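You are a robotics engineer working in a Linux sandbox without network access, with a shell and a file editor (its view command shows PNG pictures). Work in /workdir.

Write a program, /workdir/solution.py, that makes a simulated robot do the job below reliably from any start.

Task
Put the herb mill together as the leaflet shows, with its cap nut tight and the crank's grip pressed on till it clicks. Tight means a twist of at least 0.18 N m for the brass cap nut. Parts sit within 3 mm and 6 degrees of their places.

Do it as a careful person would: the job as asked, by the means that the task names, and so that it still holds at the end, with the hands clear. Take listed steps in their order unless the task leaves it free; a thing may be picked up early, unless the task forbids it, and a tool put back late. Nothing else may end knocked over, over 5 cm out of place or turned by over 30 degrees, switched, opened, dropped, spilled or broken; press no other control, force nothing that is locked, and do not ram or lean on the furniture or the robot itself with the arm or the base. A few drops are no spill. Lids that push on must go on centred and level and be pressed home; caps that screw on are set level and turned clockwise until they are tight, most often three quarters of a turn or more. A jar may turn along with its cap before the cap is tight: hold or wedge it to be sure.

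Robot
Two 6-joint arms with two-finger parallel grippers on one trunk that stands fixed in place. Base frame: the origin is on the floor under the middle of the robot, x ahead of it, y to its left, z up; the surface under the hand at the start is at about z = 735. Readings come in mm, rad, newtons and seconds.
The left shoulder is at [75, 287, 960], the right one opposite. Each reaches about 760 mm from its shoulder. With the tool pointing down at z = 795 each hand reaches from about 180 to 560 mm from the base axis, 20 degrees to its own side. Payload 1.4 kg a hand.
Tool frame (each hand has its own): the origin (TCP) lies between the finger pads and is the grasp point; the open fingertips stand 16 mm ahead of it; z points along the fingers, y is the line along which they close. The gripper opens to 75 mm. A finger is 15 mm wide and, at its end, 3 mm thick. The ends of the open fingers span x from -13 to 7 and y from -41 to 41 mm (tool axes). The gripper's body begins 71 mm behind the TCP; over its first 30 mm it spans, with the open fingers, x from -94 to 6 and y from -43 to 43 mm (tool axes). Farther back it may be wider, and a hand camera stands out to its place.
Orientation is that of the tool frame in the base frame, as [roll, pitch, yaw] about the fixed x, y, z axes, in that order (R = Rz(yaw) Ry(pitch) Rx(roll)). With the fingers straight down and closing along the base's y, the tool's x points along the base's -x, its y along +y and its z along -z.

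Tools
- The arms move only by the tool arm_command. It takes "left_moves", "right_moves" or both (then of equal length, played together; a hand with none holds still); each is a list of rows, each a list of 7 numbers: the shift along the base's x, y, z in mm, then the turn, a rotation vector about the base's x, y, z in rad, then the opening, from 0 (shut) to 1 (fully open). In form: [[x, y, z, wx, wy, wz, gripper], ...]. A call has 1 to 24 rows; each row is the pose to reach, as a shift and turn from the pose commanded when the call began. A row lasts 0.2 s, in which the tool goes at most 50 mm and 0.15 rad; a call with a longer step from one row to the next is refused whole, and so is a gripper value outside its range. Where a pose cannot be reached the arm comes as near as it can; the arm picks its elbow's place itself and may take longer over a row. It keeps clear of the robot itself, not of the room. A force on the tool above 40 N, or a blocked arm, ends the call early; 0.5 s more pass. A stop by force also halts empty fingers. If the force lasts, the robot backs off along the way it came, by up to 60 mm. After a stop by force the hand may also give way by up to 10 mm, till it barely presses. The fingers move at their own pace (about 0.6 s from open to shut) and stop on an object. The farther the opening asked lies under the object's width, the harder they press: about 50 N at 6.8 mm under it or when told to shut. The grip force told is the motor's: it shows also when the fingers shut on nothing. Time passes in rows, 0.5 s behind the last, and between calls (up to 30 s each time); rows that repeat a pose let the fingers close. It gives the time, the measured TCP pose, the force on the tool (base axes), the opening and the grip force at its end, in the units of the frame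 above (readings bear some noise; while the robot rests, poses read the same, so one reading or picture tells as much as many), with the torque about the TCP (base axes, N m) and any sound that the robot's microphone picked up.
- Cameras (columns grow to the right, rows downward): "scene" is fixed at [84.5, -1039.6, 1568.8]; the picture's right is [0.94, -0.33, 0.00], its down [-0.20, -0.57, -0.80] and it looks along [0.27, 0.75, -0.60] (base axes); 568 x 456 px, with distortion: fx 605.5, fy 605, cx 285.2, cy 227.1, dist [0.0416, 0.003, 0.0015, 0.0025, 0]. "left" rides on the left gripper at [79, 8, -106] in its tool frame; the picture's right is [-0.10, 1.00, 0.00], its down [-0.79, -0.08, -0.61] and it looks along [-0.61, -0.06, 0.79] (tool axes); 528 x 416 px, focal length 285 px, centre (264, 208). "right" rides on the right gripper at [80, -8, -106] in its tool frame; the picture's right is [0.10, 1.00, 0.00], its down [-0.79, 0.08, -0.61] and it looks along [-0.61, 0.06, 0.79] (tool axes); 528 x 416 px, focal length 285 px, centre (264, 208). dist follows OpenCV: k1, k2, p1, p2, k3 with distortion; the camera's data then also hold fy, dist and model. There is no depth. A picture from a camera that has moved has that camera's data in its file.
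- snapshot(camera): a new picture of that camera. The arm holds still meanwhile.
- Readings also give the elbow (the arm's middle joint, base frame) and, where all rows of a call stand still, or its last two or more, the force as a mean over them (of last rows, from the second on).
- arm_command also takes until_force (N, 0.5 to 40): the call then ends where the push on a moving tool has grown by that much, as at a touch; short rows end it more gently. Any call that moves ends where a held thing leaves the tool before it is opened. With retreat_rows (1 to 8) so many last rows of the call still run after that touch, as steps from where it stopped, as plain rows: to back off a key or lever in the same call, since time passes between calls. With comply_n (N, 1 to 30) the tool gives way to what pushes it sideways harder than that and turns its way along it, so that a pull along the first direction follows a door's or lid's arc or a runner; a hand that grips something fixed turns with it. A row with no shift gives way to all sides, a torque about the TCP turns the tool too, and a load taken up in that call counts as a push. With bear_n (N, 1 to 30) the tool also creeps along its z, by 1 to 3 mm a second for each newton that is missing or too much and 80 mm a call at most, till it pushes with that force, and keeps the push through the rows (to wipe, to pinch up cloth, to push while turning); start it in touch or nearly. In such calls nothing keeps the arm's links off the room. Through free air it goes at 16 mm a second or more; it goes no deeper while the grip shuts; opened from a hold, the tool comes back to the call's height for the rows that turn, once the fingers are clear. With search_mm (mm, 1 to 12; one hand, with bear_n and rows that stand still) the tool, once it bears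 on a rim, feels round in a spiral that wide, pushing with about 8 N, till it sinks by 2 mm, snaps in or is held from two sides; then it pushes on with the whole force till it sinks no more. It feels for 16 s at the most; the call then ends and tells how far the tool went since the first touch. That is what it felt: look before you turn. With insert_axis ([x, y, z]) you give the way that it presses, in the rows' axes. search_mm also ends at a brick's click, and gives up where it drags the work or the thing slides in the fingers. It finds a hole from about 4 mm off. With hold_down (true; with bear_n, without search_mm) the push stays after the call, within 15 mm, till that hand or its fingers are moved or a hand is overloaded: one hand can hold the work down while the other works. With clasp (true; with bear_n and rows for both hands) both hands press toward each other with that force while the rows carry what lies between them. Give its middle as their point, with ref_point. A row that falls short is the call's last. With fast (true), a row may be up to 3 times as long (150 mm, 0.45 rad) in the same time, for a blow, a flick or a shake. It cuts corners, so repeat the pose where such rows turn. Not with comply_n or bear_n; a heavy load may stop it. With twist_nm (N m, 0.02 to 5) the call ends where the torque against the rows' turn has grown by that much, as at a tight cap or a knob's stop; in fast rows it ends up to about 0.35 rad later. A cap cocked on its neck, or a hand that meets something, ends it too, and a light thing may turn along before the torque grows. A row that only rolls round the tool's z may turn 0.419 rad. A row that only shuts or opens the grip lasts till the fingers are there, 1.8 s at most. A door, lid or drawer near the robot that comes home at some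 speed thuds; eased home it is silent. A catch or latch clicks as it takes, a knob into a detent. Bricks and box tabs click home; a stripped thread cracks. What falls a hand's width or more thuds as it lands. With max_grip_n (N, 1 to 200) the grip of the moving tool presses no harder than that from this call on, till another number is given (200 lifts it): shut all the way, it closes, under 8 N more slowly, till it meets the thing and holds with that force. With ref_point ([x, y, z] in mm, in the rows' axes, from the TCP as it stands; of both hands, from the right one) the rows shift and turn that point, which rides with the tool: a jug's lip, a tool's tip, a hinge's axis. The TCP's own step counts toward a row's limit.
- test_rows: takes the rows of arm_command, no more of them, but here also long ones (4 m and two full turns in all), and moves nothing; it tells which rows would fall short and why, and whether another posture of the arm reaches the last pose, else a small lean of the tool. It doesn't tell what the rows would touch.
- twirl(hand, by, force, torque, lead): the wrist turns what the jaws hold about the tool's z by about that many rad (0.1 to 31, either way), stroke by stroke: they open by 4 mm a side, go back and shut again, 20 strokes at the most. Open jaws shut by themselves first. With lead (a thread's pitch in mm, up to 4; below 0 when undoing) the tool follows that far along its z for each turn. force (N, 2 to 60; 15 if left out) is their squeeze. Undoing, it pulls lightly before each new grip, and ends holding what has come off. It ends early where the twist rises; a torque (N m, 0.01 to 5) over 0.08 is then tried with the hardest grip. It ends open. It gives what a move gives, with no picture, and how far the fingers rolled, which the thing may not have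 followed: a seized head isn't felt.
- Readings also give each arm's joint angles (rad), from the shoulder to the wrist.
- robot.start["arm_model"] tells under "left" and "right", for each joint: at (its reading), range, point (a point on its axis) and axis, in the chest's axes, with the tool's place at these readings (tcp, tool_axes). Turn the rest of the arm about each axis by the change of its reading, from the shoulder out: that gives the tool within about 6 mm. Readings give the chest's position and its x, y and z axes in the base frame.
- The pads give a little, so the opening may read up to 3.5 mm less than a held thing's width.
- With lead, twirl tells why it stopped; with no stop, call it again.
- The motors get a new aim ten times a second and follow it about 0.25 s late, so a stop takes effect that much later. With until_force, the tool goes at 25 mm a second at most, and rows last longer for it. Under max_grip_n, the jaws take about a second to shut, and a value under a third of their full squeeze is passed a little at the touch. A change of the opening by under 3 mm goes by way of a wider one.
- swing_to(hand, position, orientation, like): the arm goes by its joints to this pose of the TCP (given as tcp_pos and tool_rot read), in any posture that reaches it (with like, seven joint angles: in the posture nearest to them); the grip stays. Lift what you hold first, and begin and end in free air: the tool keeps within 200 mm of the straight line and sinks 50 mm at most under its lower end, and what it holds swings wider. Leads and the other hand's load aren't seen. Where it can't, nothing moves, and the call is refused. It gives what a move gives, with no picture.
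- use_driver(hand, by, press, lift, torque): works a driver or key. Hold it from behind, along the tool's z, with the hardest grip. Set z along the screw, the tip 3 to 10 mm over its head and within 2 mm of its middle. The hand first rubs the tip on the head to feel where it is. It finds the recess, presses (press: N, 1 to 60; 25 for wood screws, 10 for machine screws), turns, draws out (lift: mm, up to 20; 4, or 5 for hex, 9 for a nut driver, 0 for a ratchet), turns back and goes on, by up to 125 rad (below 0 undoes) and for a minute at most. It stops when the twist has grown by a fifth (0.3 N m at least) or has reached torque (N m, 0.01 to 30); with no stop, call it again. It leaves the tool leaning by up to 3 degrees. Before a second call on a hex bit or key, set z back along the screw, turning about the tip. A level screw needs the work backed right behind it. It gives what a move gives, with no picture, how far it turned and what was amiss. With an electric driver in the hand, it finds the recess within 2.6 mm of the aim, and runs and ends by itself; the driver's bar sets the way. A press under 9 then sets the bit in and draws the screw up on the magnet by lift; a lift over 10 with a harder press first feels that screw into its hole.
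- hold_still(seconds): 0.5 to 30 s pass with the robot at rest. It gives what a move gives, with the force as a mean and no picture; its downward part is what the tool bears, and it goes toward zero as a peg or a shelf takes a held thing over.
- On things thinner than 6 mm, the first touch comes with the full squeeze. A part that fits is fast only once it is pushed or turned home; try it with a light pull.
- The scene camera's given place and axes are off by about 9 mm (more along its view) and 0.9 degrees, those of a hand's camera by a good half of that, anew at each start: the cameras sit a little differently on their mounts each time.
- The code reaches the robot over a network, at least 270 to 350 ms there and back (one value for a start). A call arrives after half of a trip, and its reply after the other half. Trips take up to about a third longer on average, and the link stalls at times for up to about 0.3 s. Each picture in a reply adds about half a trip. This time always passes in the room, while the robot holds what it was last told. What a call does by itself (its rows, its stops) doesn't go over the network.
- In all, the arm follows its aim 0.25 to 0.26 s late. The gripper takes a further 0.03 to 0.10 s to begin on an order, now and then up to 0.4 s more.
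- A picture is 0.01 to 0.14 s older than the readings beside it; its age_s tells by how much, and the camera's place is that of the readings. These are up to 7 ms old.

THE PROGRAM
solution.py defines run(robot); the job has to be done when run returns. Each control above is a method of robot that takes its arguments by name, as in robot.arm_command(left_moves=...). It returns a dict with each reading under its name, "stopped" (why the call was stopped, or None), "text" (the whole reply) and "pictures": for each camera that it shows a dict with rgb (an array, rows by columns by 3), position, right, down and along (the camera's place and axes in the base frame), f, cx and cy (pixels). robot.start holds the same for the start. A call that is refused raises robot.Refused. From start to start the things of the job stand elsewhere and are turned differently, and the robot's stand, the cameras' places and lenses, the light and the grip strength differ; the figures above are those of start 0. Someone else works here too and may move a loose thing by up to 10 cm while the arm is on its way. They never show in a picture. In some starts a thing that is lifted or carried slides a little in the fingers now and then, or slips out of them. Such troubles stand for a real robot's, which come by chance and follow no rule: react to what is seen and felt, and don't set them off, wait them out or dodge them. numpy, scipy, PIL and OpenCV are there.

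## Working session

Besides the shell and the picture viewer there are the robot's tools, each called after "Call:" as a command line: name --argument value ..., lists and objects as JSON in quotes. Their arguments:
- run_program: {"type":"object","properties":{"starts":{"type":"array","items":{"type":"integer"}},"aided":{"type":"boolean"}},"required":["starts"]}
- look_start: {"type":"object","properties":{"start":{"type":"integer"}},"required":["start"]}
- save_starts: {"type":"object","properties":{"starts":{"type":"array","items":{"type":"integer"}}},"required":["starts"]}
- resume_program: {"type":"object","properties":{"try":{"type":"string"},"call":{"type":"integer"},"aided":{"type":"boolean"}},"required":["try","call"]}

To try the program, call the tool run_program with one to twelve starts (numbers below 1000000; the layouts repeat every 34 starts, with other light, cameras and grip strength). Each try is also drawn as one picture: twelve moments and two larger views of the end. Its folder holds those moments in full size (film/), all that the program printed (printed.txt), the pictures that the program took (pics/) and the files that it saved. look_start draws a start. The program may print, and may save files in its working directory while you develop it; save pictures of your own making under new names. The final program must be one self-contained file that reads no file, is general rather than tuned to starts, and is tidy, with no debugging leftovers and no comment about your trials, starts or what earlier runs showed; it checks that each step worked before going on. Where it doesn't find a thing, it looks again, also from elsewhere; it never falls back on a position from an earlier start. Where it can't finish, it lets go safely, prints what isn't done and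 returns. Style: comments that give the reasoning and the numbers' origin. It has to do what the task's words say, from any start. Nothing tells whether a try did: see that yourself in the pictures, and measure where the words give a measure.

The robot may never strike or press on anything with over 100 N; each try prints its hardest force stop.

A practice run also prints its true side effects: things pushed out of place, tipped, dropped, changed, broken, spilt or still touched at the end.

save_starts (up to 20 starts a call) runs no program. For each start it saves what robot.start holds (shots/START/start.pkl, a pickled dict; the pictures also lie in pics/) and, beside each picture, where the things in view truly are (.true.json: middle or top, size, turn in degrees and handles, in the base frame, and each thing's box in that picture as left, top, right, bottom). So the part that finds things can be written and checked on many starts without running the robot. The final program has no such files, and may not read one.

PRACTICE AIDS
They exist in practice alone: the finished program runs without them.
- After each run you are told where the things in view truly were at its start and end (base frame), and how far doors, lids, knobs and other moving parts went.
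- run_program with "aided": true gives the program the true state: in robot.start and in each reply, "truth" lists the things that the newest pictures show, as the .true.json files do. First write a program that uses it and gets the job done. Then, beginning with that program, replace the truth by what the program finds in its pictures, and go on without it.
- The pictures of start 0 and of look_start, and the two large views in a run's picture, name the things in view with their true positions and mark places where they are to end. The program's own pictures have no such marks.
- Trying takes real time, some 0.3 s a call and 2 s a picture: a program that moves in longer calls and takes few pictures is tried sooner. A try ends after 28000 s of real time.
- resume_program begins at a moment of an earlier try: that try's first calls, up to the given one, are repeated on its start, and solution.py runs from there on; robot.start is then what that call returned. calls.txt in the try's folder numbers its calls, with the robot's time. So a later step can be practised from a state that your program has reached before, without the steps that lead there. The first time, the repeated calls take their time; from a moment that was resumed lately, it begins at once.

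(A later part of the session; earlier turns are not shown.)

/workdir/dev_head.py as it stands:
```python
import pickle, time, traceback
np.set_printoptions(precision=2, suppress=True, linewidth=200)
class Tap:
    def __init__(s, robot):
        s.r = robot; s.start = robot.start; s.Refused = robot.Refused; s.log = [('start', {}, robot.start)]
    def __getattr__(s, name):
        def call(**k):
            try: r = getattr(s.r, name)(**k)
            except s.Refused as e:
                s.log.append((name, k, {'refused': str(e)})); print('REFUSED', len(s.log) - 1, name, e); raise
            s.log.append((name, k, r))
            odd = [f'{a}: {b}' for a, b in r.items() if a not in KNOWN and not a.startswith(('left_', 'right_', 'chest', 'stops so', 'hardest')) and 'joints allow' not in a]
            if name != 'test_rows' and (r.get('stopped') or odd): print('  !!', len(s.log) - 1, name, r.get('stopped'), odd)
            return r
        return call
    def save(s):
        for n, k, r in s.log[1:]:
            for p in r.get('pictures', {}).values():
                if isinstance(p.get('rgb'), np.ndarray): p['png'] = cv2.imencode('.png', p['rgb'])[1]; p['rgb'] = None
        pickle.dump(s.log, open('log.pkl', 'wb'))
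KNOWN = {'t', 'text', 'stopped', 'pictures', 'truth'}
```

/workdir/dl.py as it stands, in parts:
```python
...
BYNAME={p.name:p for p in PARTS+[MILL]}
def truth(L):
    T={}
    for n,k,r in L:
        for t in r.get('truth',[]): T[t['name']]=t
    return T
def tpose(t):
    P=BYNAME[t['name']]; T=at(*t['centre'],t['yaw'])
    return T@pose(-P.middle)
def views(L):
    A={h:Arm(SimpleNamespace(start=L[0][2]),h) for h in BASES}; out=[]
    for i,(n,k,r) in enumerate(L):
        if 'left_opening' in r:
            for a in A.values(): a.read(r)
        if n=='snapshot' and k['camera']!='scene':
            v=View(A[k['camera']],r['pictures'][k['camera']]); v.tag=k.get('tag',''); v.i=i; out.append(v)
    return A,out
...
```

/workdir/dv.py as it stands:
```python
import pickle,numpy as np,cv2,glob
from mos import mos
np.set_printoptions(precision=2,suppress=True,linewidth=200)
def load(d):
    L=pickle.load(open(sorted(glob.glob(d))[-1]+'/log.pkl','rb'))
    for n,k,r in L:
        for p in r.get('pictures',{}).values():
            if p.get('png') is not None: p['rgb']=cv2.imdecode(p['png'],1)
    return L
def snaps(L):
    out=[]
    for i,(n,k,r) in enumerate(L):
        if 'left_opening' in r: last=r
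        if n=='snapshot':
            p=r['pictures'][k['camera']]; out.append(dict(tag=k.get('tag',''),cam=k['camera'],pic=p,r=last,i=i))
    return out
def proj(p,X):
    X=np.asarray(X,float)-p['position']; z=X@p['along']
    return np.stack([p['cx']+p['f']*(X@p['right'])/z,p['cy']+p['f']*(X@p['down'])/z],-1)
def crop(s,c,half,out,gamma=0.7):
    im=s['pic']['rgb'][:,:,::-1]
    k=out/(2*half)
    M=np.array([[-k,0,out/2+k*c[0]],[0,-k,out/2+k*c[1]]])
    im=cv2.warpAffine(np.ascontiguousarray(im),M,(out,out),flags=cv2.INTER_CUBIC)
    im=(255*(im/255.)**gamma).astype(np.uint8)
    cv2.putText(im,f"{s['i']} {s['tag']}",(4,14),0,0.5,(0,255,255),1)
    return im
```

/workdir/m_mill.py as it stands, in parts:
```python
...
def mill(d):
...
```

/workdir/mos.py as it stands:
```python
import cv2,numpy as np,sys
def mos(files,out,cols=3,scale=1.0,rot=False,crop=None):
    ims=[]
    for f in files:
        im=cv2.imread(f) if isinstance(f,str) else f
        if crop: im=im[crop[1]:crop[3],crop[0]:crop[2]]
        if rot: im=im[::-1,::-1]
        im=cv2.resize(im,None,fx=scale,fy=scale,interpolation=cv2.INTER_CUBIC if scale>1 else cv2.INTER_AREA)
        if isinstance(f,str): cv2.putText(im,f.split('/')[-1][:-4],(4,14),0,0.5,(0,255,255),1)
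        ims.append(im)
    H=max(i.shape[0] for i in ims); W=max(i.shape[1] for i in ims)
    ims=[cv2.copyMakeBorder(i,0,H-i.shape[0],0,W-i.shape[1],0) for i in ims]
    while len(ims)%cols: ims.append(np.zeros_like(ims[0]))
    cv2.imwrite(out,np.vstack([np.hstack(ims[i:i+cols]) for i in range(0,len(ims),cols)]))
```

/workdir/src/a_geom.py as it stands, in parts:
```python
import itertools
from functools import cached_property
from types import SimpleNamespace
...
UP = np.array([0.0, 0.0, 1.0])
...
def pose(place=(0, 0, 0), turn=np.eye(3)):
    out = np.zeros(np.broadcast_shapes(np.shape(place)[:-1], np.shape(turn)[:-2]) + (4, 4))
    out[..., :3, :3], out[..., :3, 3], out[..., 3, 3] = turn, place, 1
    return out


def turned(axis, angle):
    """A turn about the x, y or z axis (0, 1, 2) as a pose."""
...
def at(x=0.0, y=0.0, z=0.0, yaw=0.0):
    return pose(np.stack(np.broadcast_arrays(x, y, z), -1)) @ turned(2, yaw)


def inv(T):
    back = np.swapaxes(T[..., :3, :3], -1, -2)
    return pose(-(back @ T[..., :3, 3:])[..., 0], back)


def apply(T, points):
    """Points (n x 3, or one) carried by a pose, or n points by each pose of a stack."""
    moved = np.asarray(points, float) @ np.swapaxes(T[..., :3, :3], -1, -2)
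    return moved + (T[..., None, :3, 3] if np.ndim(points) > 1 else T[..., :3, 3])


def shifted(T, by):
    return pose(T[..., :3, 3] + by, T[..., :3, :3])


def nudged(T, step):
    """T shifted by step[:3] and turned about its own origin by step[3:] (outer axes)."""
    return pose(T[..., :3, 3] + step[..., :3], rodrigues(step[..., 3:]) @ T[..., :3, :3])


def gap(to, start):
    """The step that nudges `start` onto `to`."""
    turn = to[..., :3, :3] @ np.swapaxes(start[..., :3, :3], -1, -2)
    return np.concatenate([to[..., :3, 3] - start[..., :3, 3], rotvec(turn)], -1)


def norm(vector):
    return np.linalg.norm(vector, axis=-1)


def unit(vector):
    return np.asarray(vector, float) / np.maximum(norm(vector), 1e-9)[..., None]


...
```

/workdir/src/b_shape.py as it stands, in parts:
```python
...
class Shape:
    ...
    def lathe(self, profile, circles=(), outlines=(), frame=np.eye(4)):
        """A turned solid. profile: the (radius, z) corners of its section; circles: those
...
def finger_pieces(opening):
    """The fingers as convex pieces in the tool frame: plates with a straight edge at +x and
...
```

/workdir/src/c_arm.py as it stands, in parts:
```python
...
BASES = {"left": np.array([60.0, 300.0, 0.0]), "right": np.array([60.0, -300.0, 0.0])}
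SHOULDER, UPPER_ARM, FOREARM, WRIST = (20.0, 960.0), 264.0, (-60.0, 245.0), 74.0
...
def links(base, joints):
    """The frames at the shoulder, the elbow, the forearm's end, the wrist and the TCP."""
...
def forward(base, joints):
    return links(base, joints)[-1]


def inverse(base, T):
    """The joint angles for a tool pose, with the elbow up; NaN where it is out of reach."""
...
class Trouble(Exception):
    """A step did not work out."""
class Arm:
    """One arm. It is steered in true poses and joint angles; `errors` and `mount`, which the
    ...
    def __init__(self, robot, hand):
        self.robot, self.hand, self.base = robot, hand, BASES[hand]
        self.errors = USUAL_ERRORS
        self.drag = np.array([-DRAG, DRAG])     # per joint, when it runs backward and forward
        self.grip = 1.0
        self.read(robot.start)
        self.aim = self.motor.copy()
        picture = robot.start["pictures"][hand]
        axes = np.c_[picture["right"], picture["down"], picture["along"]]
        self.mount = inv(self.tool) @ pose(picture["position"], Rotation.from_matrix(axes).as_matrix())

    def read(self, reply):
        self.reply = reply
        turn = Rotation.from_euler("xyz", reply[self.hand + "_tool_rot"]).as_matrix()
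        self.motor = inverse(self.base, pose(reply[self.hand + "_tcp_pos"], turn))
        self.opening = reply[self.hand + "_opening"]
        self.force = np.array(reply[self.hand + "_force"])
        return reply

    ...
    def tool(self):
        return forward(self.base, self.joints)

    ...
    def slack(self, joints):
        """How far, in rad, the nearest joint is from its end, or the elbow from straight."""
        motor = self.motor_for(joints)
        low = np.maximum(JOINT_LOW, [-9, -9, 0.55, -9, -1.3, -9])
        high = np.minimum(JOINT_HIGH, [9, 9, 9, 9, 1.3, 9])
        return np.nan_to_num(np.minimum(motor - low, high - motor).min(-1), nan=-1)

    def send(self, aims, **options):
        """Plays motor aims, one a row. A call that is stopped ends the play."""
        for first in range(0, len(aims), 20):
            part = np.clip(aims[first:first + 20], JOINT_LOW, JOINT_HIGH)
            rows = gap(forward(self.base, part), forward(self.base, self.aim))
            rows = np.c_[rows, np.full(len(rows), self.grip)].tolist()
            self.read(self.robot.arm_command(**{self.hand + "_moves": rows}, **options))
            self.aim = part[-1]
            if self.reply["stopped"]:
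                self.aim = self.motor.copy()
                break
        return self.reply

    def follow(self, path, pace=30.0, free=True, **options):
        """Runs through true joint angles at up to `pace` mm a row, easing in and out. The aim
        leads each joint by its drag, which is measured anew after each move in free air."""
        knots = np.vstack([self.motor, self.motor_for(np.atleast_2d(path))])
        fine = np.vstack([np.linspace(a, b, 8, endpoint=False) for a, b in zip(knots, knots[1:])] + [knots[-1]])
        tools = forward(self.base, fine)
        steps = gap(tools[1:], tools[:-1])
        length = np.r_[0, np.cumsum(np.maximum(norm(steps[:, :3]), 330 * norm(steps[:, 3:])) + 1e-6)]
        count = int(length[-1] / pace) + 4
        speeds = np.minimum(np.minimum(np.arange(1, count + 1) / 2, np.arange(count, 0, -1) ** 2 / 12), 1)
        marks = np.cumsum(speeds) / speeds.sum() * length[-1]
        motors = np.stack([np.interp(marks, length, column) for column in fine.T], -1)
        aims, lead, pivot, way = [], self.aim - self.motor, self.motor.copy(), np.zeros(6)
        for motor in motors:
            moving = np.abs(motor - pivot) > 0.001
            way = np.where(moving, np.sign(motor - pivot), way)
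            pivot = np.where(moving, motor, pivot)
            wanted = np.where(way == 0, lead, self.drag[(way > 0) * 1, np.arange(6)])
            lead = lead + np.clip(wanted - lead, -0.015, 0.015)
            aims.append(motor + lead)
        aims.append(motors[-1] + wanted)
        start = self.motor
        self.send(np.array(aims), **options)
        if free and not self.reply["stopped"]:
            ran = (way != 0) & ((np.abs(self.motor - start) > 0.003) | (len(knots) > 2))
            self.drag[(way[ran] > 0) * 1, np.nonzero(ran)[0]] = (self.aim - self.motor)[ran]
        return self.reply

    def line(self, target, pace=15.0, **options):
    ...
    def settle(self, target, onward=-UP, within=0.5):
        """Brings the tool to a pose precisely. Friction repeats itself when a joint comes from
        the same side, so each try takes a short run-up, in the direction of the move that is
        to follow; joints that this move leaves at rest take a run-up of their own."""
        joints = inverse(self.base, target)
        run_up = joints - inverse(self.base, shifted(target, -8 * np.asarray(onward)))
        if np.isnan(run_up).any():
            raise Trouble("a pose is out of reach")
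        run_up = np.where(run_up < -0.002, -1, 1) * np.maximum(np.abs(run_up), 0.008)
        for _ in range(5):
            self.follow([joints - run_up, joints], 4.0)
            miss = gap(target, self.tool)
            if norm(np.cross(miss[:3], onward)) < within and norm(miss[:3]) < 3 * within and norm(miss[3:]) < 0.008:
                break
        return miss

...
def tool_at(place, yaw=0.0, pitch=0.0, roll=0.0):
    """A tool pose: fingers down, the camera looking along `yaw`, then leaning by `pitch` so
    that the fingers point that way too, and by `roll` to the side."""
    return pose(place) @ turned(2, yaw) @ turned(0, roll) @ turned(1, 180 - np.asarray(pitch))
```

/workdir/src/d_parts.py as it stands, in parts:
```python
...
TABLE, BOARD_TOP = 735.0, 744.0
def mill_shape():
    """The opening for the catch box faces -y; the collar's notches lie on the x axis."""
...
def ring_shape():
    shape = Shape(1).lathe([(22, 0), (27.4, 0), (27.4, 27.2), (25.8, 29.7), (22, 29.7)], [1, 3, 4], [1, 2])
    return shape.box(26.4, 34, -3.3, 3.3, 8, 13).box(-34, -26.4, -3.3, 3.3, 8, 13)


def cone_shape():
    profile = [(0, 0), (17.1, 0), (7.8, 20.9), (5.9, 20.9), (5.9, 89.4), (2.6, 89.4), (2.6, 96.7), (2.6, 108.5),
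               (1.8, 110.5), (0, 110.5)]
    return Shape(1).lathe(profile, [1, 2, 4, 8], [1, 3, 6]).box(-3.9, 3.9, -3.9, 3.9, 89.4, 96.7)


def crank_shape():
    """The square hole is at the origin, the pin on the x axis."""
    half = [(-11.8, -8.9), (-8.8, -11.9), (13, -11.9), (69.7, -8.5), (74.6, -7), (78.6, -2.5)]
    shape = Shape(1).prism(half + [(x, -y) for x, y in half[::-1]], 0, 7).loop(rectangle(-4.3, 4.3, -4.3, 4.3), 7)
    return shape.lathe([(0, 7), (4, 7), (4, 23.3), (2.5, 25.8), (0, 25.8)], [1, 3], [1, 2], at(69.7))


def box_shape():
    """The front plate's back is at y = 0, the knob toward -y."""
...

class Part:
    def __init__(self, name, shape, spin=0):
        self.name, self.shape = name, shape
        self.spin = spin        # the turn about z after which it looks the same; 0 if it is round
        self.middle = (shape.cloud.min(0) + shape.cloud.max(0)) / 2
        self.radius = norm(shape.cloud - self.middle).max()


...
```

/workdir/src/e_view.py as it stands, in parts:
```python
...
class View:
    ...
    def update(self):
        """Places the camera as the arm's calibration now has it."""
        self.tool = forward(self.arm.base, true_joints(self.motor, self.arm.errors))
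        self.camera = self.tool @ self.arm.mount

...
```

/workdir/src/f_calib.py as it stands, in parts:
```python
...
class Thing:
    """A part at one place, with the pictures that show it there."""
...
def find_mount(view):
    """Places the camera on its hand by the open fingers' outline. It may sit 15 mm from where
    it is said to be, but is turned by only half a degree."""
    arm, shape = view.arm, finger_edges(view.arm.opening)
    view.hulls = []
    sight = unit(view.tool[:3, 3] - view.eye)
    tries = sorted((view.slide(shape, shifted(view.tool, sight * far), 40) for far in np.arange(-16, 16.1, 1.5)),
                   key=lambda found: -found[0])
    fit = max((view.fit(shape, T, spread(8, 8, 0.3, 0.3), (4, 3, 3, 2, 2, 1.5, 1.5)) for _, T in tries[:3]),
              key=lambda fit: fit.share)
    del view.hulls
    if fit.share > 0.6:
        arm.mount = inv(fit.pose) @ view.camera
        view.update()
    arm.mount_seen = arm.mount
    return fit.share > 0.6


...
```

View /workdir/start0/pics/000_scene.png

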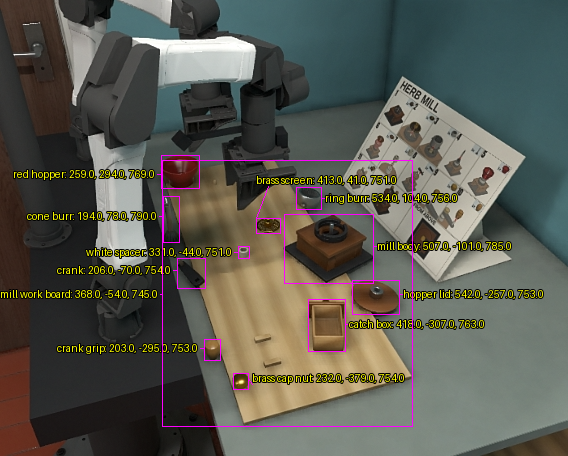

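```bash
cd /workdir && export OPENBLAS_NUM_THREADS=1 && cat > q1.py <<'E'
from dl import *
L=load('runs/010_start0')
print(L[0][2]['truth'][0]); print(L[0][2].keys())
for n,k,r in L[:6]: print(n, r.get('text','')[:900] if n!='start' else '', '\n')
L=load('runs/010_start11')
for n,k,r in L[-3:]: print(n,{a:b for a,b in r.items() if not a.startswith(('left_','right_','chest','pict','truth','text'))})
E
python3 q1.py; python3 - <<'E'
import sys; sys.path.insert(0,'/workdir')
from mos import mos
import glob
mos(sorted(glob.glob('/workdir/runs/010_start0/film/*'))[2:8:2]+sorted(glob.glob('/workdir/runs/010_start0/film/*'))[9:10],'/workdir/v/a.png',2)
E
```

```text
{'name': 'mill body', 'centre': [507.0, -101.0, 785.0], 'size': [140.0, 140.0, 84.0], 'yaw': -160.0, 'tilt': 3, 'foot_top_z': [738.0, 831.0]}
dict_keys(['stopped', 'text', 't', 'left_tcp_pos', 'left_tool_rot', 'left_force', 'left_moment', 'left_opening', 'left_gripper_force', 'left_joint angles', 'left_elbow', 'right_tcp_pos', 'right_tool_rot', 'right_force', 'right_moment', 'right_opening', 'right_gripper_force', 'right_joint angles', 'right_elbow', 'chest position', 'chest axes', 'truth', 'pictures', 'arm_model'])
start  

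swing_to t: 0.9
left_tcp_pos: [260.1, 80.8, 984.0]
left_tool_rot: [-3.133, -0.002, 3.136]
left_force: [0.0, -0.2, -0.2]
left_moment: [-0.01, 0.0, -0.02]
left_opening: 75.0
left_gripper_force: 0.0
left_joint angles: [0.728, 0.208, 0.0, 1.58, 1.349, 1.564, 0.723]
left_elbow: [113.5, 251.1, 1218.6]
right_tcp_pos: [296.2, -153.2, 982.8]
right_tool_rot: [3.135, -0.002, -3.14]
right_force: [0.0, 0.0, 0.1]
right_moment: [0.0, -0.03, 0.0]
right_opening: 75.1
right_gripper_force: 0.0
right_joint angles: [0.48, 0.166, 0.0, 1.634, 1.34, 1.564, 0.478]
right_elbow: [115.4, -272.4, 1218.1]
chest position: [-0.1, -0.1, 959.9]
chest axes: [[1.0, 0.0, 0.0], [0.0, 1.0, 0.0], [0.0, 0.0, 1.0]] 

arm_command t: 3.9
left_tcp_pos: [197.1, 312.8, 998.8]
left_tool_rot: [3.135, 0.0, 3.14]
left_force: [2.4, -0.7, 1.6]
left_moment: [0.04, -0.03, 0.07]
left_opening: 75.0
left_gripper_force: 0.0
left_joint angles: [-0.065, -0.344, 0.0, 2.033, 1.452, 1.578, -0.065]
left_elbow: [-8.0, 295.9, 1207.3]
right_tcp_pos: [296.2, -153.2, 982.8]
right_tool_rot: [3.135, -0.002, -3.14]
right_force: [0.6, 0.9, -0.1]
right_moment: [0.01, 0.02, 0.01]
right_opening: 75.1
right_gripper_force: 0.2
right_joint angles: [0.48, 0.166, 0.0, 1.634, 1.34, 1.564, 0.478]
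right_elbow: [115.4, -272.4, 1218.1]
left joints allow a turn about the tool's z of: [1.571, -1.745]
chest position: [-0.1, -0.1, 959.9]
chest axes: [[1.0, 0.0, 0.0], [0.0, 1.0, 0.0], [0.0, 0.0, 1.0]] 

swing_to t: 4.9
left_tcp_pos: [197.0, 312.8, 998.8]
left_tool_rot: [3.135, 0.0, 3.14]
left_force: [1.6, -0.9, 1.9]
left_moment: [0.01, -0.03, 0.06]
left_opening: 75.0
left_gripper_force: 0.0
left_joint angles: [-0.065, -0.344, 0.0, 2.033, 1.452, 1.578, -0.065]
left_elbow: [-11.5, 296.0, 1204.0]
right_tcp_pos: [296.2, -153.2, 982.8]
right_tool_rot: [3.135, -0.002, -3.14]
right_force: [0.6, 0.2, 0.6]
right_moment: [0.0, -0.02, 0.02]
right_opening: 75.1
right_gripper_force: 0.0
right_joint angles: [0.48, 0.166, 0.0, 1.634, 1.34, 1.564, 0.478]
right_elbow: [115.4, -272.4, 1218.1]
chest position: [-0.1, -0.1, 959.9]
chest axes: [[1.0, 0.0, 0.0], [0.0, 1.0, 0.0], [0.0, 0.0, 1.0]] 

arm_command t: 7.6
left_tcp_pos: [196.8, 312.8, 998.8]
left_tool_rot: [3.135, 0.0, 3.142]
left_force: [1.9, 0.0, 1.6]
left_moment: [0.03, -0.02, 0.03]
left_opening: 75.0
left_gripper_force: 0.0
left_joint angles: [-0.065, -0.344, 0.0, 2.033, 1.452, 1.578, -0.065]
left_elbow: [-11.5, 296.0, 1204.0]
right_tcp_pos: [196.9, -312.5, 999.5]
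right_tool_rot: [-3.136, 0.003, -3.142]
right_force: [1.2, 1.6, 0.7]
right_moment: [-0.04, -0.04, -0.03]
right_opening: 75.1
right_gripper_force: 0.0
right_joint angles: [-0.063, -0.347, 0.0, 2.032, 1.454, 1.576, -0.065]
right_elbow: [-8.9, -296.7, 1207.6]
right joints allow a turn about the tool's z of: [1.745, -1.571]
chest position: [-0.1, -0.1, 959.9]
chest axes: [[1.0, 0.0, 0.0], [0.0, 1.0, 0.0], [0.0, 0.0, 1.0]] 

arm_command t: 9.4
left_tcp_pos: [213.7, 299.3, 1026.9]
left_tool_rot: [-3.14, 0.021, 3.136]
left_force: [-1.4, 0.2, -1.2]
left_moment: [0.04, -0.05, -0.05]
left_opening: 75.0
left_gripper_force: 0.2
left_joint angles: [0.003, -0.283, 0.0, 1.876, 1.527, 1.569, 0.0]
left_elbow: [6.7, 299.4, 1212.3]
right_tcp_pos: [196.8, -312.5, 999.4]
right_tool_rot: [-3.136, 0.003, -3.142]
right_force: [1.2, 0.7, 1.5]
right_moment: [-0.01, -0.04, 0.0]
right_opening: 75.1
right_gripper_force: 0.0
right_joint angles: [-0.065, -0.347, 0.0, 2.032, 1.454, 1.576, -0.065]
right_elbow: [-8.9, -296.7, 1207.6]
left joints allow a turn about the tool's z of: [0.349, -0.349]
chest position: [-0.1, -0.1, 959.9]
chest axes: [[1.0, 0.0, 0.0], [0.0, 1.0, 0.0], [0.0, 0.0, 1.0]] 
Traceback (most recent call last):
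  File "/workdir/q1.py", line 5, in <module>
    L=load('runs/010_start11')
  File "/workdir/dv.py", line 5, in load
    L=pickle.load(open(sorted(glob.glob(d))[-1]+'/log.pkl','rb'))
                  ~~~~^^^^^^^^^^^^^^^^^^^^^^^^^^^^^^^^^^^^^^^^^^
FileNotFoundError: [Errno 2] No such file or directory: 'runs/010_start11/log.pkl'
```

View /workdir/v/a.png

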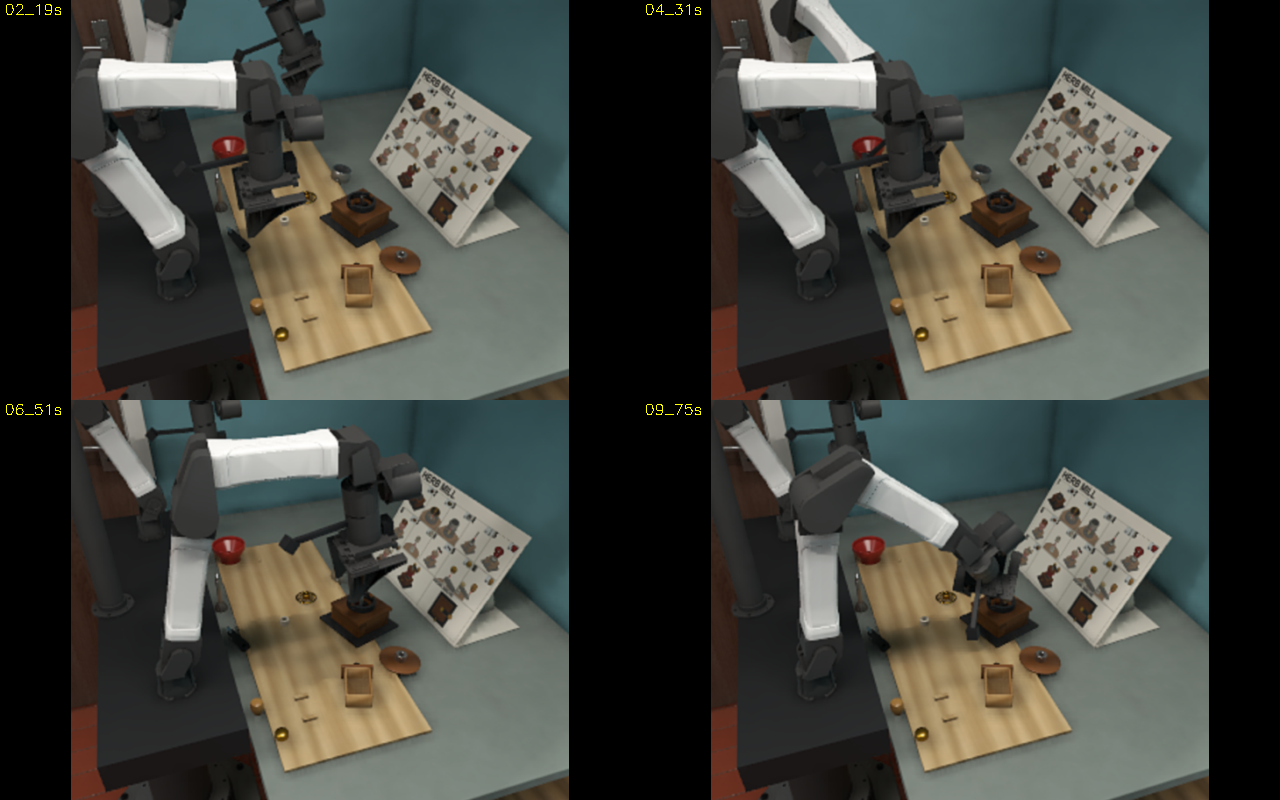

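```bash
cd /workdir && export OPENBLAS_NUM_THREADS=1 && cat > q1.py <<'E'
from dl import *
for st in (0,3,5):
    L=load(f'runs/010_start{st}'); A={h:Arm(SimpleNamespace(start=L[0][2]),h) for h in BASES}; G=[]
    for n,k,r in L:
        if 'left_opening' in r:
            for a in A.values(): a.read(r)
        if n=='snapshot':
            a=A[k['camera']]; p=r['pictures'][a.hand]; C=pose(p['position'],Rotation.from_matrix(np.c_[p['right'],p['down'],p['along']]).as_matrix())
            G.append(gap(C,a.tool@a.mount)*[1,1,1,1000,1000,1000])
    print(np.std(G,0),np.abs(G).max(0))
print({k:v for k,v in p.items() if k not in('rgb','png')}); print(r.keys())
E
python3 q1.py; tail -5 runs/010_start11/printed.txt; tail -8 runs/010_start11/calls.txt | cut -c1-400
```

```text
[1.37 1.2  1.48 7.39 7.87 3.79] [ 5.18  2.69  3.65 13.73 23.54  8.23]
[1.29 1.23 1.88 8.68 6.36 2.59] [ 3.9   2.72  3.88 19.49 23.65  8.67]
[0.99 0.93 1.66 7.69 8.22 4.34] [ 2.91  2.18  4.24 14.98 23.05  8.44]
{'position': array([301.1, 108.7, 940.1]), 'right': array([ 0.48,  0.88, -0.07]), 'down': array([0.15, 0.  , 0.99]), 'along': array([ 0.87, -0.48, -0.13]), 'f': 285.0, 'cx': 264.0, 'cy': 208.0, 'age_s': 0.101}
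dict_keys(['stopped', 'text', 't', 'left_tcp_pos', 'left_tool_rot', 'left_force', 'left_moment', 'left_opening', 'left_gripper_force', 'left_joint angles', 'left_elbow', 'right_tcp_pos', 'right_tool_rot', 'right_force', 'right_moment', 'right_opening', 'right_gripper_force', 'right_joint angles', 'right_elbow', "right joints allow a turn about the tool's z of", 'chest position', 'chest axes', 'truth', 'pictures'])
    return self._answer()
           ~~~~~~~~~~~~^^
Refused: row 2 steps farther than a row can; nothing moved
37 62.8 s arm_command
38 63.1 s snapshot
39 65.6 s arm_command
40 65.9 s snapshot
41 69.2 s arm_command
42 69.6 s snapshot
43 71.1 s arm_command
44 71.4 s snapshot
```

```bash
cd /workdir && export OPENBLAS_NUM_THREADS=1 && python3 - <<'E'
import re
p='src/c_arm.py'; s=open(p).read()
s=s.replace('''        self.mount = inv(self.tool) @ pose(picture["position"], Rotation.from_matrix(axes).as_matrix())''','''        camera = pose(picture["position"], Rotation.from_matrix(axes).as_matrix())
        self.mount = self.mount_seen = inv(forward(self.base, self.motor)) @ camera''')
s=s.replace('''        self.grip = 1.0
''','''        self.grip, self.held, self.hold = 1.0, None, None       # hold: the held part's pose in the tool frame
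        self.adrift = True      # rows count from the last command; is that unknown?
''')
s=s.replace('''            rows = gap(forward(self.base, part), forward(self.base, self.aim))
            rows = np.c_[rows, np.full(len(rows), self.grip)].tolist()
            self.read(self.robot.arm_command(**{self.hand + "_moves": rows}, **options))
            self.aim = part[-1]
            if self.reply["stopped"]:
                self.aim = self.motor.copy()
                break
        return self.reply
''','''            rows = gap(forward(self.base, part), forward(self.base, self.aim))
            rows = np.c_[rows, np.full(len(rows), self.grip)].tolist()
            self.read(self.robot.arm_command(**{self.hand + "_moves": rows}, **options))
            self.aim = part[-1]
            if self.reply["stopped"] or any("out of reach" in key for key in self.reply):
                self.aim, self.adrift = self.motor.copy(), True
                return False
        return True
''')
s=s.replace('''        self.send(np.array(aims), **options)
        if free and not self.reply["stopped"]:
            ran = (way != 0) & ((np.abs(self.motor - start) > 0.003) | (len(knots) > 2))
            self.drag[(way[ran] > 0) * 1, np.nonzero(ran)[0]] = (self.aim - self.motor)[ran]
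        return self.reply
''','''        done = self.send(np.array(aims), **options)
        if done and learn:
            ran = (way != 0) & ((np.abs(self.motor - start) > 0.003) | (len(knots) > 2))
            self.drag[(way[ran] > 0) * 1, np.nonzero(ran)[0]] += learn * np.clip(motors[-1] - self.motor, -0.04, 0.04)[ran]
        return done
''')
s=s.replace("def follow(self, path, pace=30.0, free=True, **options):","def follow(self, path, pace=30.0, learn=0.5, **options):")
s=s.replace('''        for _ in range(5):
            self.follow([joints - run_up, joints], 4.0)''','''        for learn in (0.8, 0.6, 0.5, 0.4, 0.3):
            self.follow([joints - run_up, joints], 4.0, learn)''')
s=s.replace('''        self.aim = self.motor.copy()
        self.read(self.robot.swing_to''','''        self.aim, self.adrift = self.motor.copy(), False
        self.read(self.robot.swing_to''')
open(p,'w').write(s)

p='src/d_parts.py'; s=open(p).read()
i=s.index('class Part:')
s=s[:i]+'''def board_shape():
    """Its long side lies along y. A peg and two rails stand on it."""
    shape = Shape(6.0).box(-150, 150, -400, 400, 0, 9).box(-35, -19, 305, 321, 9, 21, False)
    return shape.box(-90, -54, -249, -237, 9, 21, False).box(-90, -54, -307, -295, 9, 21, False)


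def grips(tips, width, leans, yaws=(0,), x=0.0, y=0.0):
    """Ways to hold a part: the tool's pose in the part's frame, the width between the fingers
    and the lean. The pads, 9 mm ahead of the TCP, meet over (x, y); the fingertips end at `tips`."""
    found = []
    for yaw, lean in itertools.product(yaws, leans):
        sin, cos = np.sin(np.radians(lean)), np.cos(np.radians(lean))
        height = tips + 7.3 * cos + max(5.1 * sin, -8.5 * sin)
        found.append(SimpleNamespace(tool=tool_at((x, y, height), yaw, lean) @ at(z=-9), width=width, lean=lean))
    return found


class Part:
    def __init__(self, name, shape, spin=360, ways=(), seat=0.0):
        """spin: the turn about z after which it is the same to the hand; seat: its height in the mill."""
        self.name, self.shape, self.grips, self.seat = name, shape, ways, seat
        self.spins = turned(2, np.arange(0, 360, spin))
        self.middle = (shape.cloud.min(0) + shape.cloud.max(0)) / 2
        self.radius = norm(shape.cloud - self.middle).max()


ROUND, LEANS = 15, range(-30, 51, 10)
BOARD = Part("work board", board_shape())
MILL = Part("mill body", mill_shape(), 360, grips(61, 69.7, LEANS, [a for a in range(0, 360, 15) if abs(a % 180 - 90) > 20]))
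SCREEN = Part("brass screen", Shape(1).lathe(
    [(4.55, 0), (27.2, 0), (27.2, 2.7), (24.1, 2.7), (24.1, 1), (8.8, 1), (8.8, 14), (4.55, 14)], [1, 2, 3, 6, 7], [5]),
    ROUND, grips(4.5, 17.6, LEANS), 57.6)
RING = Part("ring burr", ring_shape(), 180, grips(16.5, 54.8, LEANS, range(0, 180, 15)), 60.3)
CONE = Part("cone burr", cone_shape(), ROUND, grips(48, 11.8, range(-120, 121, 10)), 71.6)
HOPPER = Part("red hopper", Shape().lathe(
    [(28.6, 0), (31.6, 0), (31.6, 14.2), (46.8, 37.7), (46.8, 51.2), (44.35, 51.2), (44.35, 40), (22.15, 14.2),
     (28.6, 14.2)], [1, 4, 5, 7], [1, 2, 3]), ROUND, grips(41, 2.5, LEANS, (-90, 90), x=45.6), 75.8)
LID = Part("hopper lid", Shape().lathe(
    [(6.35, 0), (41.7, 0), (41.7, 5), (47.3, 6), (47.3, 8), (12.4, 12), (12.4, 24.7), (6.35, 24.7)], [4, 5, 6, 7], [5]),
    ROUND, grips(14.5, 24.8, LEANS), 120.5)
SPACER = Part("white spacer", Shape(1).lathe([(6.5, 0), (11.07, 0), (11.07, 13.8), (6.5, 13.8)], [1, 2, 3], [1]),
              ROUND, grips(3.5, 22.1, LEANS), 145.2)
CRANK = Part("crank", crank_shape(), 360, grips(1.5, 22.5, LEANS, (0, 180), x=24), 161.0)
NUT = Part("brass cap nut", Shape(1).lathe(
    [(0, 0), (13.2, 0), (13.2, 13.4), (9, 17.5), (4.5, 19.2), (0, 19.6)], [1, 2], [1, 2, 3]),
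    ROUND, grips(3, 26.4, LEANS), 168.0)
GRIP = Part("crank grip", Shape(1).lathe(
    [(0, 0), (8.2, 0), (10.3, 6), (12.9, 12), (13.3, 18), (13.7, 24), (11.7, 31.2), (5, 34.5), (0, 35)],
    [1, 6], [1, 2, 3, 4, 5, 6]), ROUND, grips(14, 27, LEANS), 168.0)
BOX = Part("catch box", box_shape(), 360, grips(16, 54.4, LEANS, (-90, 90), y=25) + grips(29.5, 9.4, LEANS, (0, 180), y=-1.2), 10.2)
PARTS = [SCREEN, RING, CONE, HOPPER, LID, SPACER, CRANK, NUT, GRIP, BOX]


'''
open(p,'w').write(s)

p='src/f_calib.py'; s=open(p).read()
s=s.replace('''        arm.mount = inv(fit.pose) @ view.camera
        view.update()
    arm.mount_seen = arm.mount
''','''        arm.mount = arm.mount_seen = inv(fit.pose) @ view.camera
        view.update()
''')
open(p,'w').write(s)
p='dev_head.py'; s=open(p).read()
s=s.replace("'truth'}","'truth', 'taken'}")
open(p,'w').write(s)
E
cat > src/g_room.py <<'E'
# ---------------------------------------------------------------------------
# The room: what stands where, and how the arms get past it.
# ---------------------------------------------------------------------------

def span(first, last, step):
    return np.linspace(first, last, int(np.ceil(norm(np.subtract(last, first).reshape(-1)) / step)) + 1)


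@cache
def hand_spheres(opening):
    """Spheres (x, y, z, radius) in the tool frame that cover a hand. The fingertips are bare
    points; farther back the radius adds room for what isn't known exactly."""
    spheres = []
    for piece, step, radius in zip(finger_pieces(opening), (5, 7, 12) * 2, (0, 2, 5) * 2):
        for a, b in ((0, 2), (1, 3)):
            for left, right in span(piece[[a, b]], piece[[a + 4, b + 4]], step * 1.4):
                spheres += [(*point, radius) for point in span(left, right, step)]
    spheres += [(x, y, -78, 14) for x in span(-88, 0, 15) for y in span(-40, 40, 15)]
    spheres += [(-44, 0, z, 52) for z in (-115, -145)] + [(*point, 16) for point in span((0, 0, -115), (80, 0, -115), 20)]
    return np.array(spheres + [(86, 0, -112, 30)])


def arm_spheres(arm, joints, opening=None, load=None):
    """Centres and radii of spheres that cover an arm, its hand and a load (points in the tool frame)."""
    shoulder, elbow, forearm, wrist, tool = links(arm.base, joints)
    hand = hand_spheres(round(arm.opening if opening is None else opening))
    if load is not None:
        hand = np.vstack([hand, np.c_[load, np.zeros(len(load))]])
    centres = [apply(shoulder, span((0, 0, 130), (0, 0, UPPER_ARM), 70)), apply(elbow, span((-60, 0, 0), (-60, 0, 245), 50)),
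               apply(wrist, [(0, 0, 0), (-60, 0, 0)]), apply(tool, hand[:, :3])]
    return np.concatenate(centres, -2), np.r_[np.full(11, 50.0), hand[:, 3]]


def load_of(arm):
    return apply(arm.hold, arm.held.shape.cloud) if arm.held else None


class Room:
    def __init__(self, arms):
        self.arms, self.things = arms, {}

    def ground(self, points):
        """The height of the table or board under points."""
        if BOARD not in self.things:
            return np.full(points.shape[:-1], BOARD_TOP)
        local = apply(inv(self.things[BOARD].pose), points)
        return np.where((np.abs(local[..., :2]) < [150, 400]).all(-1), BOARD_TOP, TABLE)

    def rested(self, part, T):
        """The pose raised or lowered till the part touches the ground."""
        cloud = apply(T, part.shape.cloud)
        return shifted(T, UP * (self.ground(cloud) - cloud[:, 2]).max())

    def distance(self, points, parts, reach):
        """From points to the nearest of these parts, or `reach` if that is less."""
        flat = points.reshape(-1, 3)
        nearest = np.full(len(flat), float(reach))
        for part in parts:
            local = apply(inv(self.things[part].pose), flat)
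            near = ((local > part.shape.cloud.min(0) - reach) & (local < part.shape.cloud.max(0) + reach)).all(1)
            if near.any():
                nearest[near] = np.minimum(nearest[near], part.shape.distance(local[near]))
        return nearest.reshape(points.shape[:-1])

    def fixed_distance(self, points):
        """From points to the robot's stand and arm columns, and to the wall on its left."""
        x, y, z = np.moveaxis(points, -1, 0)
        stand = norm(np.maximum(np.stack([x - 162, np.abs(y) - 452, z - 862], -1), 0))
        column = norm(np.stack([x - 60, np.abs(y) - 300, np.maximum(z - 950, 0)], -1)) - 50
        wall = (self.things[BOARD].pose[1, 3] + 595 if BOARD in self.things else 470) - y
        return np.minimum(np.minimum(stand, column), wall)

    def clearance(self, arm, joints, opening=None, load=None, snug=(), skip=(), other=None):
        """The least room around an arm, for each of a stack of joint angles. Toward the ground and
        the `snug` parts, whose places the camera will tell exactly, each mm counts as 4."""
        centres, radii = arm_spheres(arm, joints, opening, load)
        parts = [part for part in self.things if part not in skip]
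        exact = np.minimum(centres[..., 2] - TABLE, self.distance(centres, [p for p in parts if p in snug or p is BOARD], 70))
        rough = np.minimum(self.fixed_distance(centres), self.distance(centres, [p for p in parts if p not in snug and p is not BOARD], 70))
        room = np.minimum(4 * (exact - radii), rough - radii - 2).min(-1)
        partner = self.arms[arm is self.arms[0]]
        others, sizes = arm_spheres(partner, partner.joints if other is None else other, load=load_of(partner))
        few, some = coarse(radii), coarse(sizes)
        apart = norm(centres[..., few, None, :] - others[some]) - radii[few, None] - sizes[some]
        return np.minimum(room, apart.min((-1, -2)) - 8)

    def route(self, arm, goal, skip=()):
        """Joint angles that lead to the goal: straight there, or else first up, then over, then down."""
        start, best = arm.joints, (-np.inf, None)
        ends = np.array([start, goal])
        heights = forward(arm.base, ends)[:, 2, 3]
        wanted = min(15, self.clearance(arm, ends, load=load_of(arm), skip=skip).min() - 1)
        for level in [0, *(heights.max() + np.array([0, 20, 45, 75, 110, 150, 200]))]:
            rises = [[raised(arm, end, rise) for rise in span(0, max(0, level - height), 30)] for end, height in zip(ends, heights)]
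            knots = np.array(rises[0] + rises[1][::-1])
            if np.isnan(knots).any():
                continue
            path = np.vstack([span(a, b, 0.04) for a, b in zip(knots, knots[1:])])
            room = self.clearance(arm, path, load=load_of(arm), skip=skip)
            tips = forward(arm.base, path)[:, :3, 3]
            aside = np.minimum(norm(tips[:, :2] - tips[0, :2]), norm(tips[:, :2] - tips[-1, :2]))
            spare = (room - np.minimum(15, wanted + aside / 3)).min()
            if spare >= 0:
                return knots[1:]
            best = max(best, (room.min(), knots[1:]), key=lambda found: found[0])
        if best[0] < min(0, wanted):
            raise Trouble("there is no free way for the arm")
        return best[1]


def coarse(radii):
    """All large spheres and every fifth small one."""
    return (radii > 15) | (np.arange(len(radii)) % 5 == 0)


def raised(arm, joints, rise):
    """Joint angles for the tool that much higher; where it can't, it leans outward."""
    T = shifted(forward(arm.base, joints), rise * UP)
    side = np.cross(unit((T[:3, 3] - arm.base) * [1, 1, 0]), UP)
    leans = np.radians(np.arange(0, 61, 4))[:, None]
    found = inverse(arm.base, nudged(T, np.c_[0 * leans * side, leans * side]))
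    good = (arm.slack(found) > min(0.05, arm.slack(joints) - 0.01)) & (np.abs(found - joints).max(1) < 1.5)
    return found[good.argmax()] if good.any() else np.full(6, np.nan)


E
sed -i 's/from functools import cached_property/from functools import cache, cached_property/' src/a_geom.py
cat > q2.py <<'E'
from dl import *
L=load('runs/010_start1'); tr=truth(L); A,Vs=views(L); arms=list(A.values())
print(len(hand_spheres(40)), [len(p.shape.cloud) for p in PARTS])
R=Room(arms)
for n,t in tr.items():
    if n in BYNAME: R.things[BYNAME[n]]=Thing(BYNAME[n],tpose(t))
b=tr['mill work board']; R.things[BOARD]=Thing(BOARD,at(*b['centre'][:2],735,b['yaw']+90))
for P in PARTS+[MILL]:
    t0=time.time(); out=[]
    for a in arms:
        tools=R.things[P].pose@P.spins[:,None]@np.array([g.tool for g in P.grips]); J=inverse(a.base,tools); ok=a.slack(J)>0.08
        c=R.clearance(a,J[ok],min(75,P.grips[0].width+14),snug=[P]) if ok.any() else np.zeros(0)
        out.append((ok.sum(),(c>0).sum(),c.max(initial=-99).round(1)))
    print(P.name,R.things[P].pose[:3,3],out,round(time.time()-t0,2))
E
python3 q2.py
```

```text
665 [128, 96, 138, 144, 128, 64, 74, 66, 114, 102]
brass screen [368. 291. 744.] [(np.int64(135), np.int64(116), np.float64(14.4)), (np.int64(4), np.int64(0), np.float64(-20.0))] 0.28
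ring burr [507.   258.   744.15] [(np.int64(114), np.int64(103), np.float64(16.0)), (np.int64(0), np.int64(0), np.float64(-99.0))] 0.12
cone burr [255.   193.   743.75] [(np.int64(199), np.int64(121), np.float64(16.0)), (np.int64(87), np.int64(27), np.float64(16.0))] 0.36
red hopper [525.  115.  740.4] [(np.int64(148), np.int64(130), np.float64(16.0)), (np.int64(24), np.int64(13), np.float64(16.0))] 0.18
hopper lid [ 504.   -218.    743.65] [(np.int64(2), np.int64(0), np.float64(-29.8)), (np.int64(112), np.int64(81), np.float64(14.1))] 0.12
white spacer [220.  109.  744.1] [(np.int64(131), np.int64(21), np.float64(14.4)), (np.int64(120), np.int64(16), np.float64(14.4))] 0.26
crank [ 215.21 -405.37  744.1 ] [(np.int64(0), np.int64(0), np.float64(-99.0)), (np.int64(9), np.int64(2), np.float64(6.4))] 0.01
brass cap nut [554.  -44.  735.2] [(np.int64(18), np.int64(2), np.float64(8.2)), (np.int64(37), np.int64(8), np.float64(12.8))] 0.06
crank grip [ 220.  -132.   744.5] [(np.int64(110), np.int64(21), np.float64(16.0)), (np.int64(127), np.int64(42), np.float64(16.0))] 0.24
catch box [ 438.76 -370.6   743.2 ] [(np.int64(0), np.int64(0), np.float64(-99.0)), (np.int64(20), np.int64(19), np.float64(16.0))] 0.02
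mill body [417.  -62.  744.2] [(np.int64(63), np.int64(63), np.float64(12.0)), (np.int64(97), np.int64(97), np.float64(12.0))] 0.17
```

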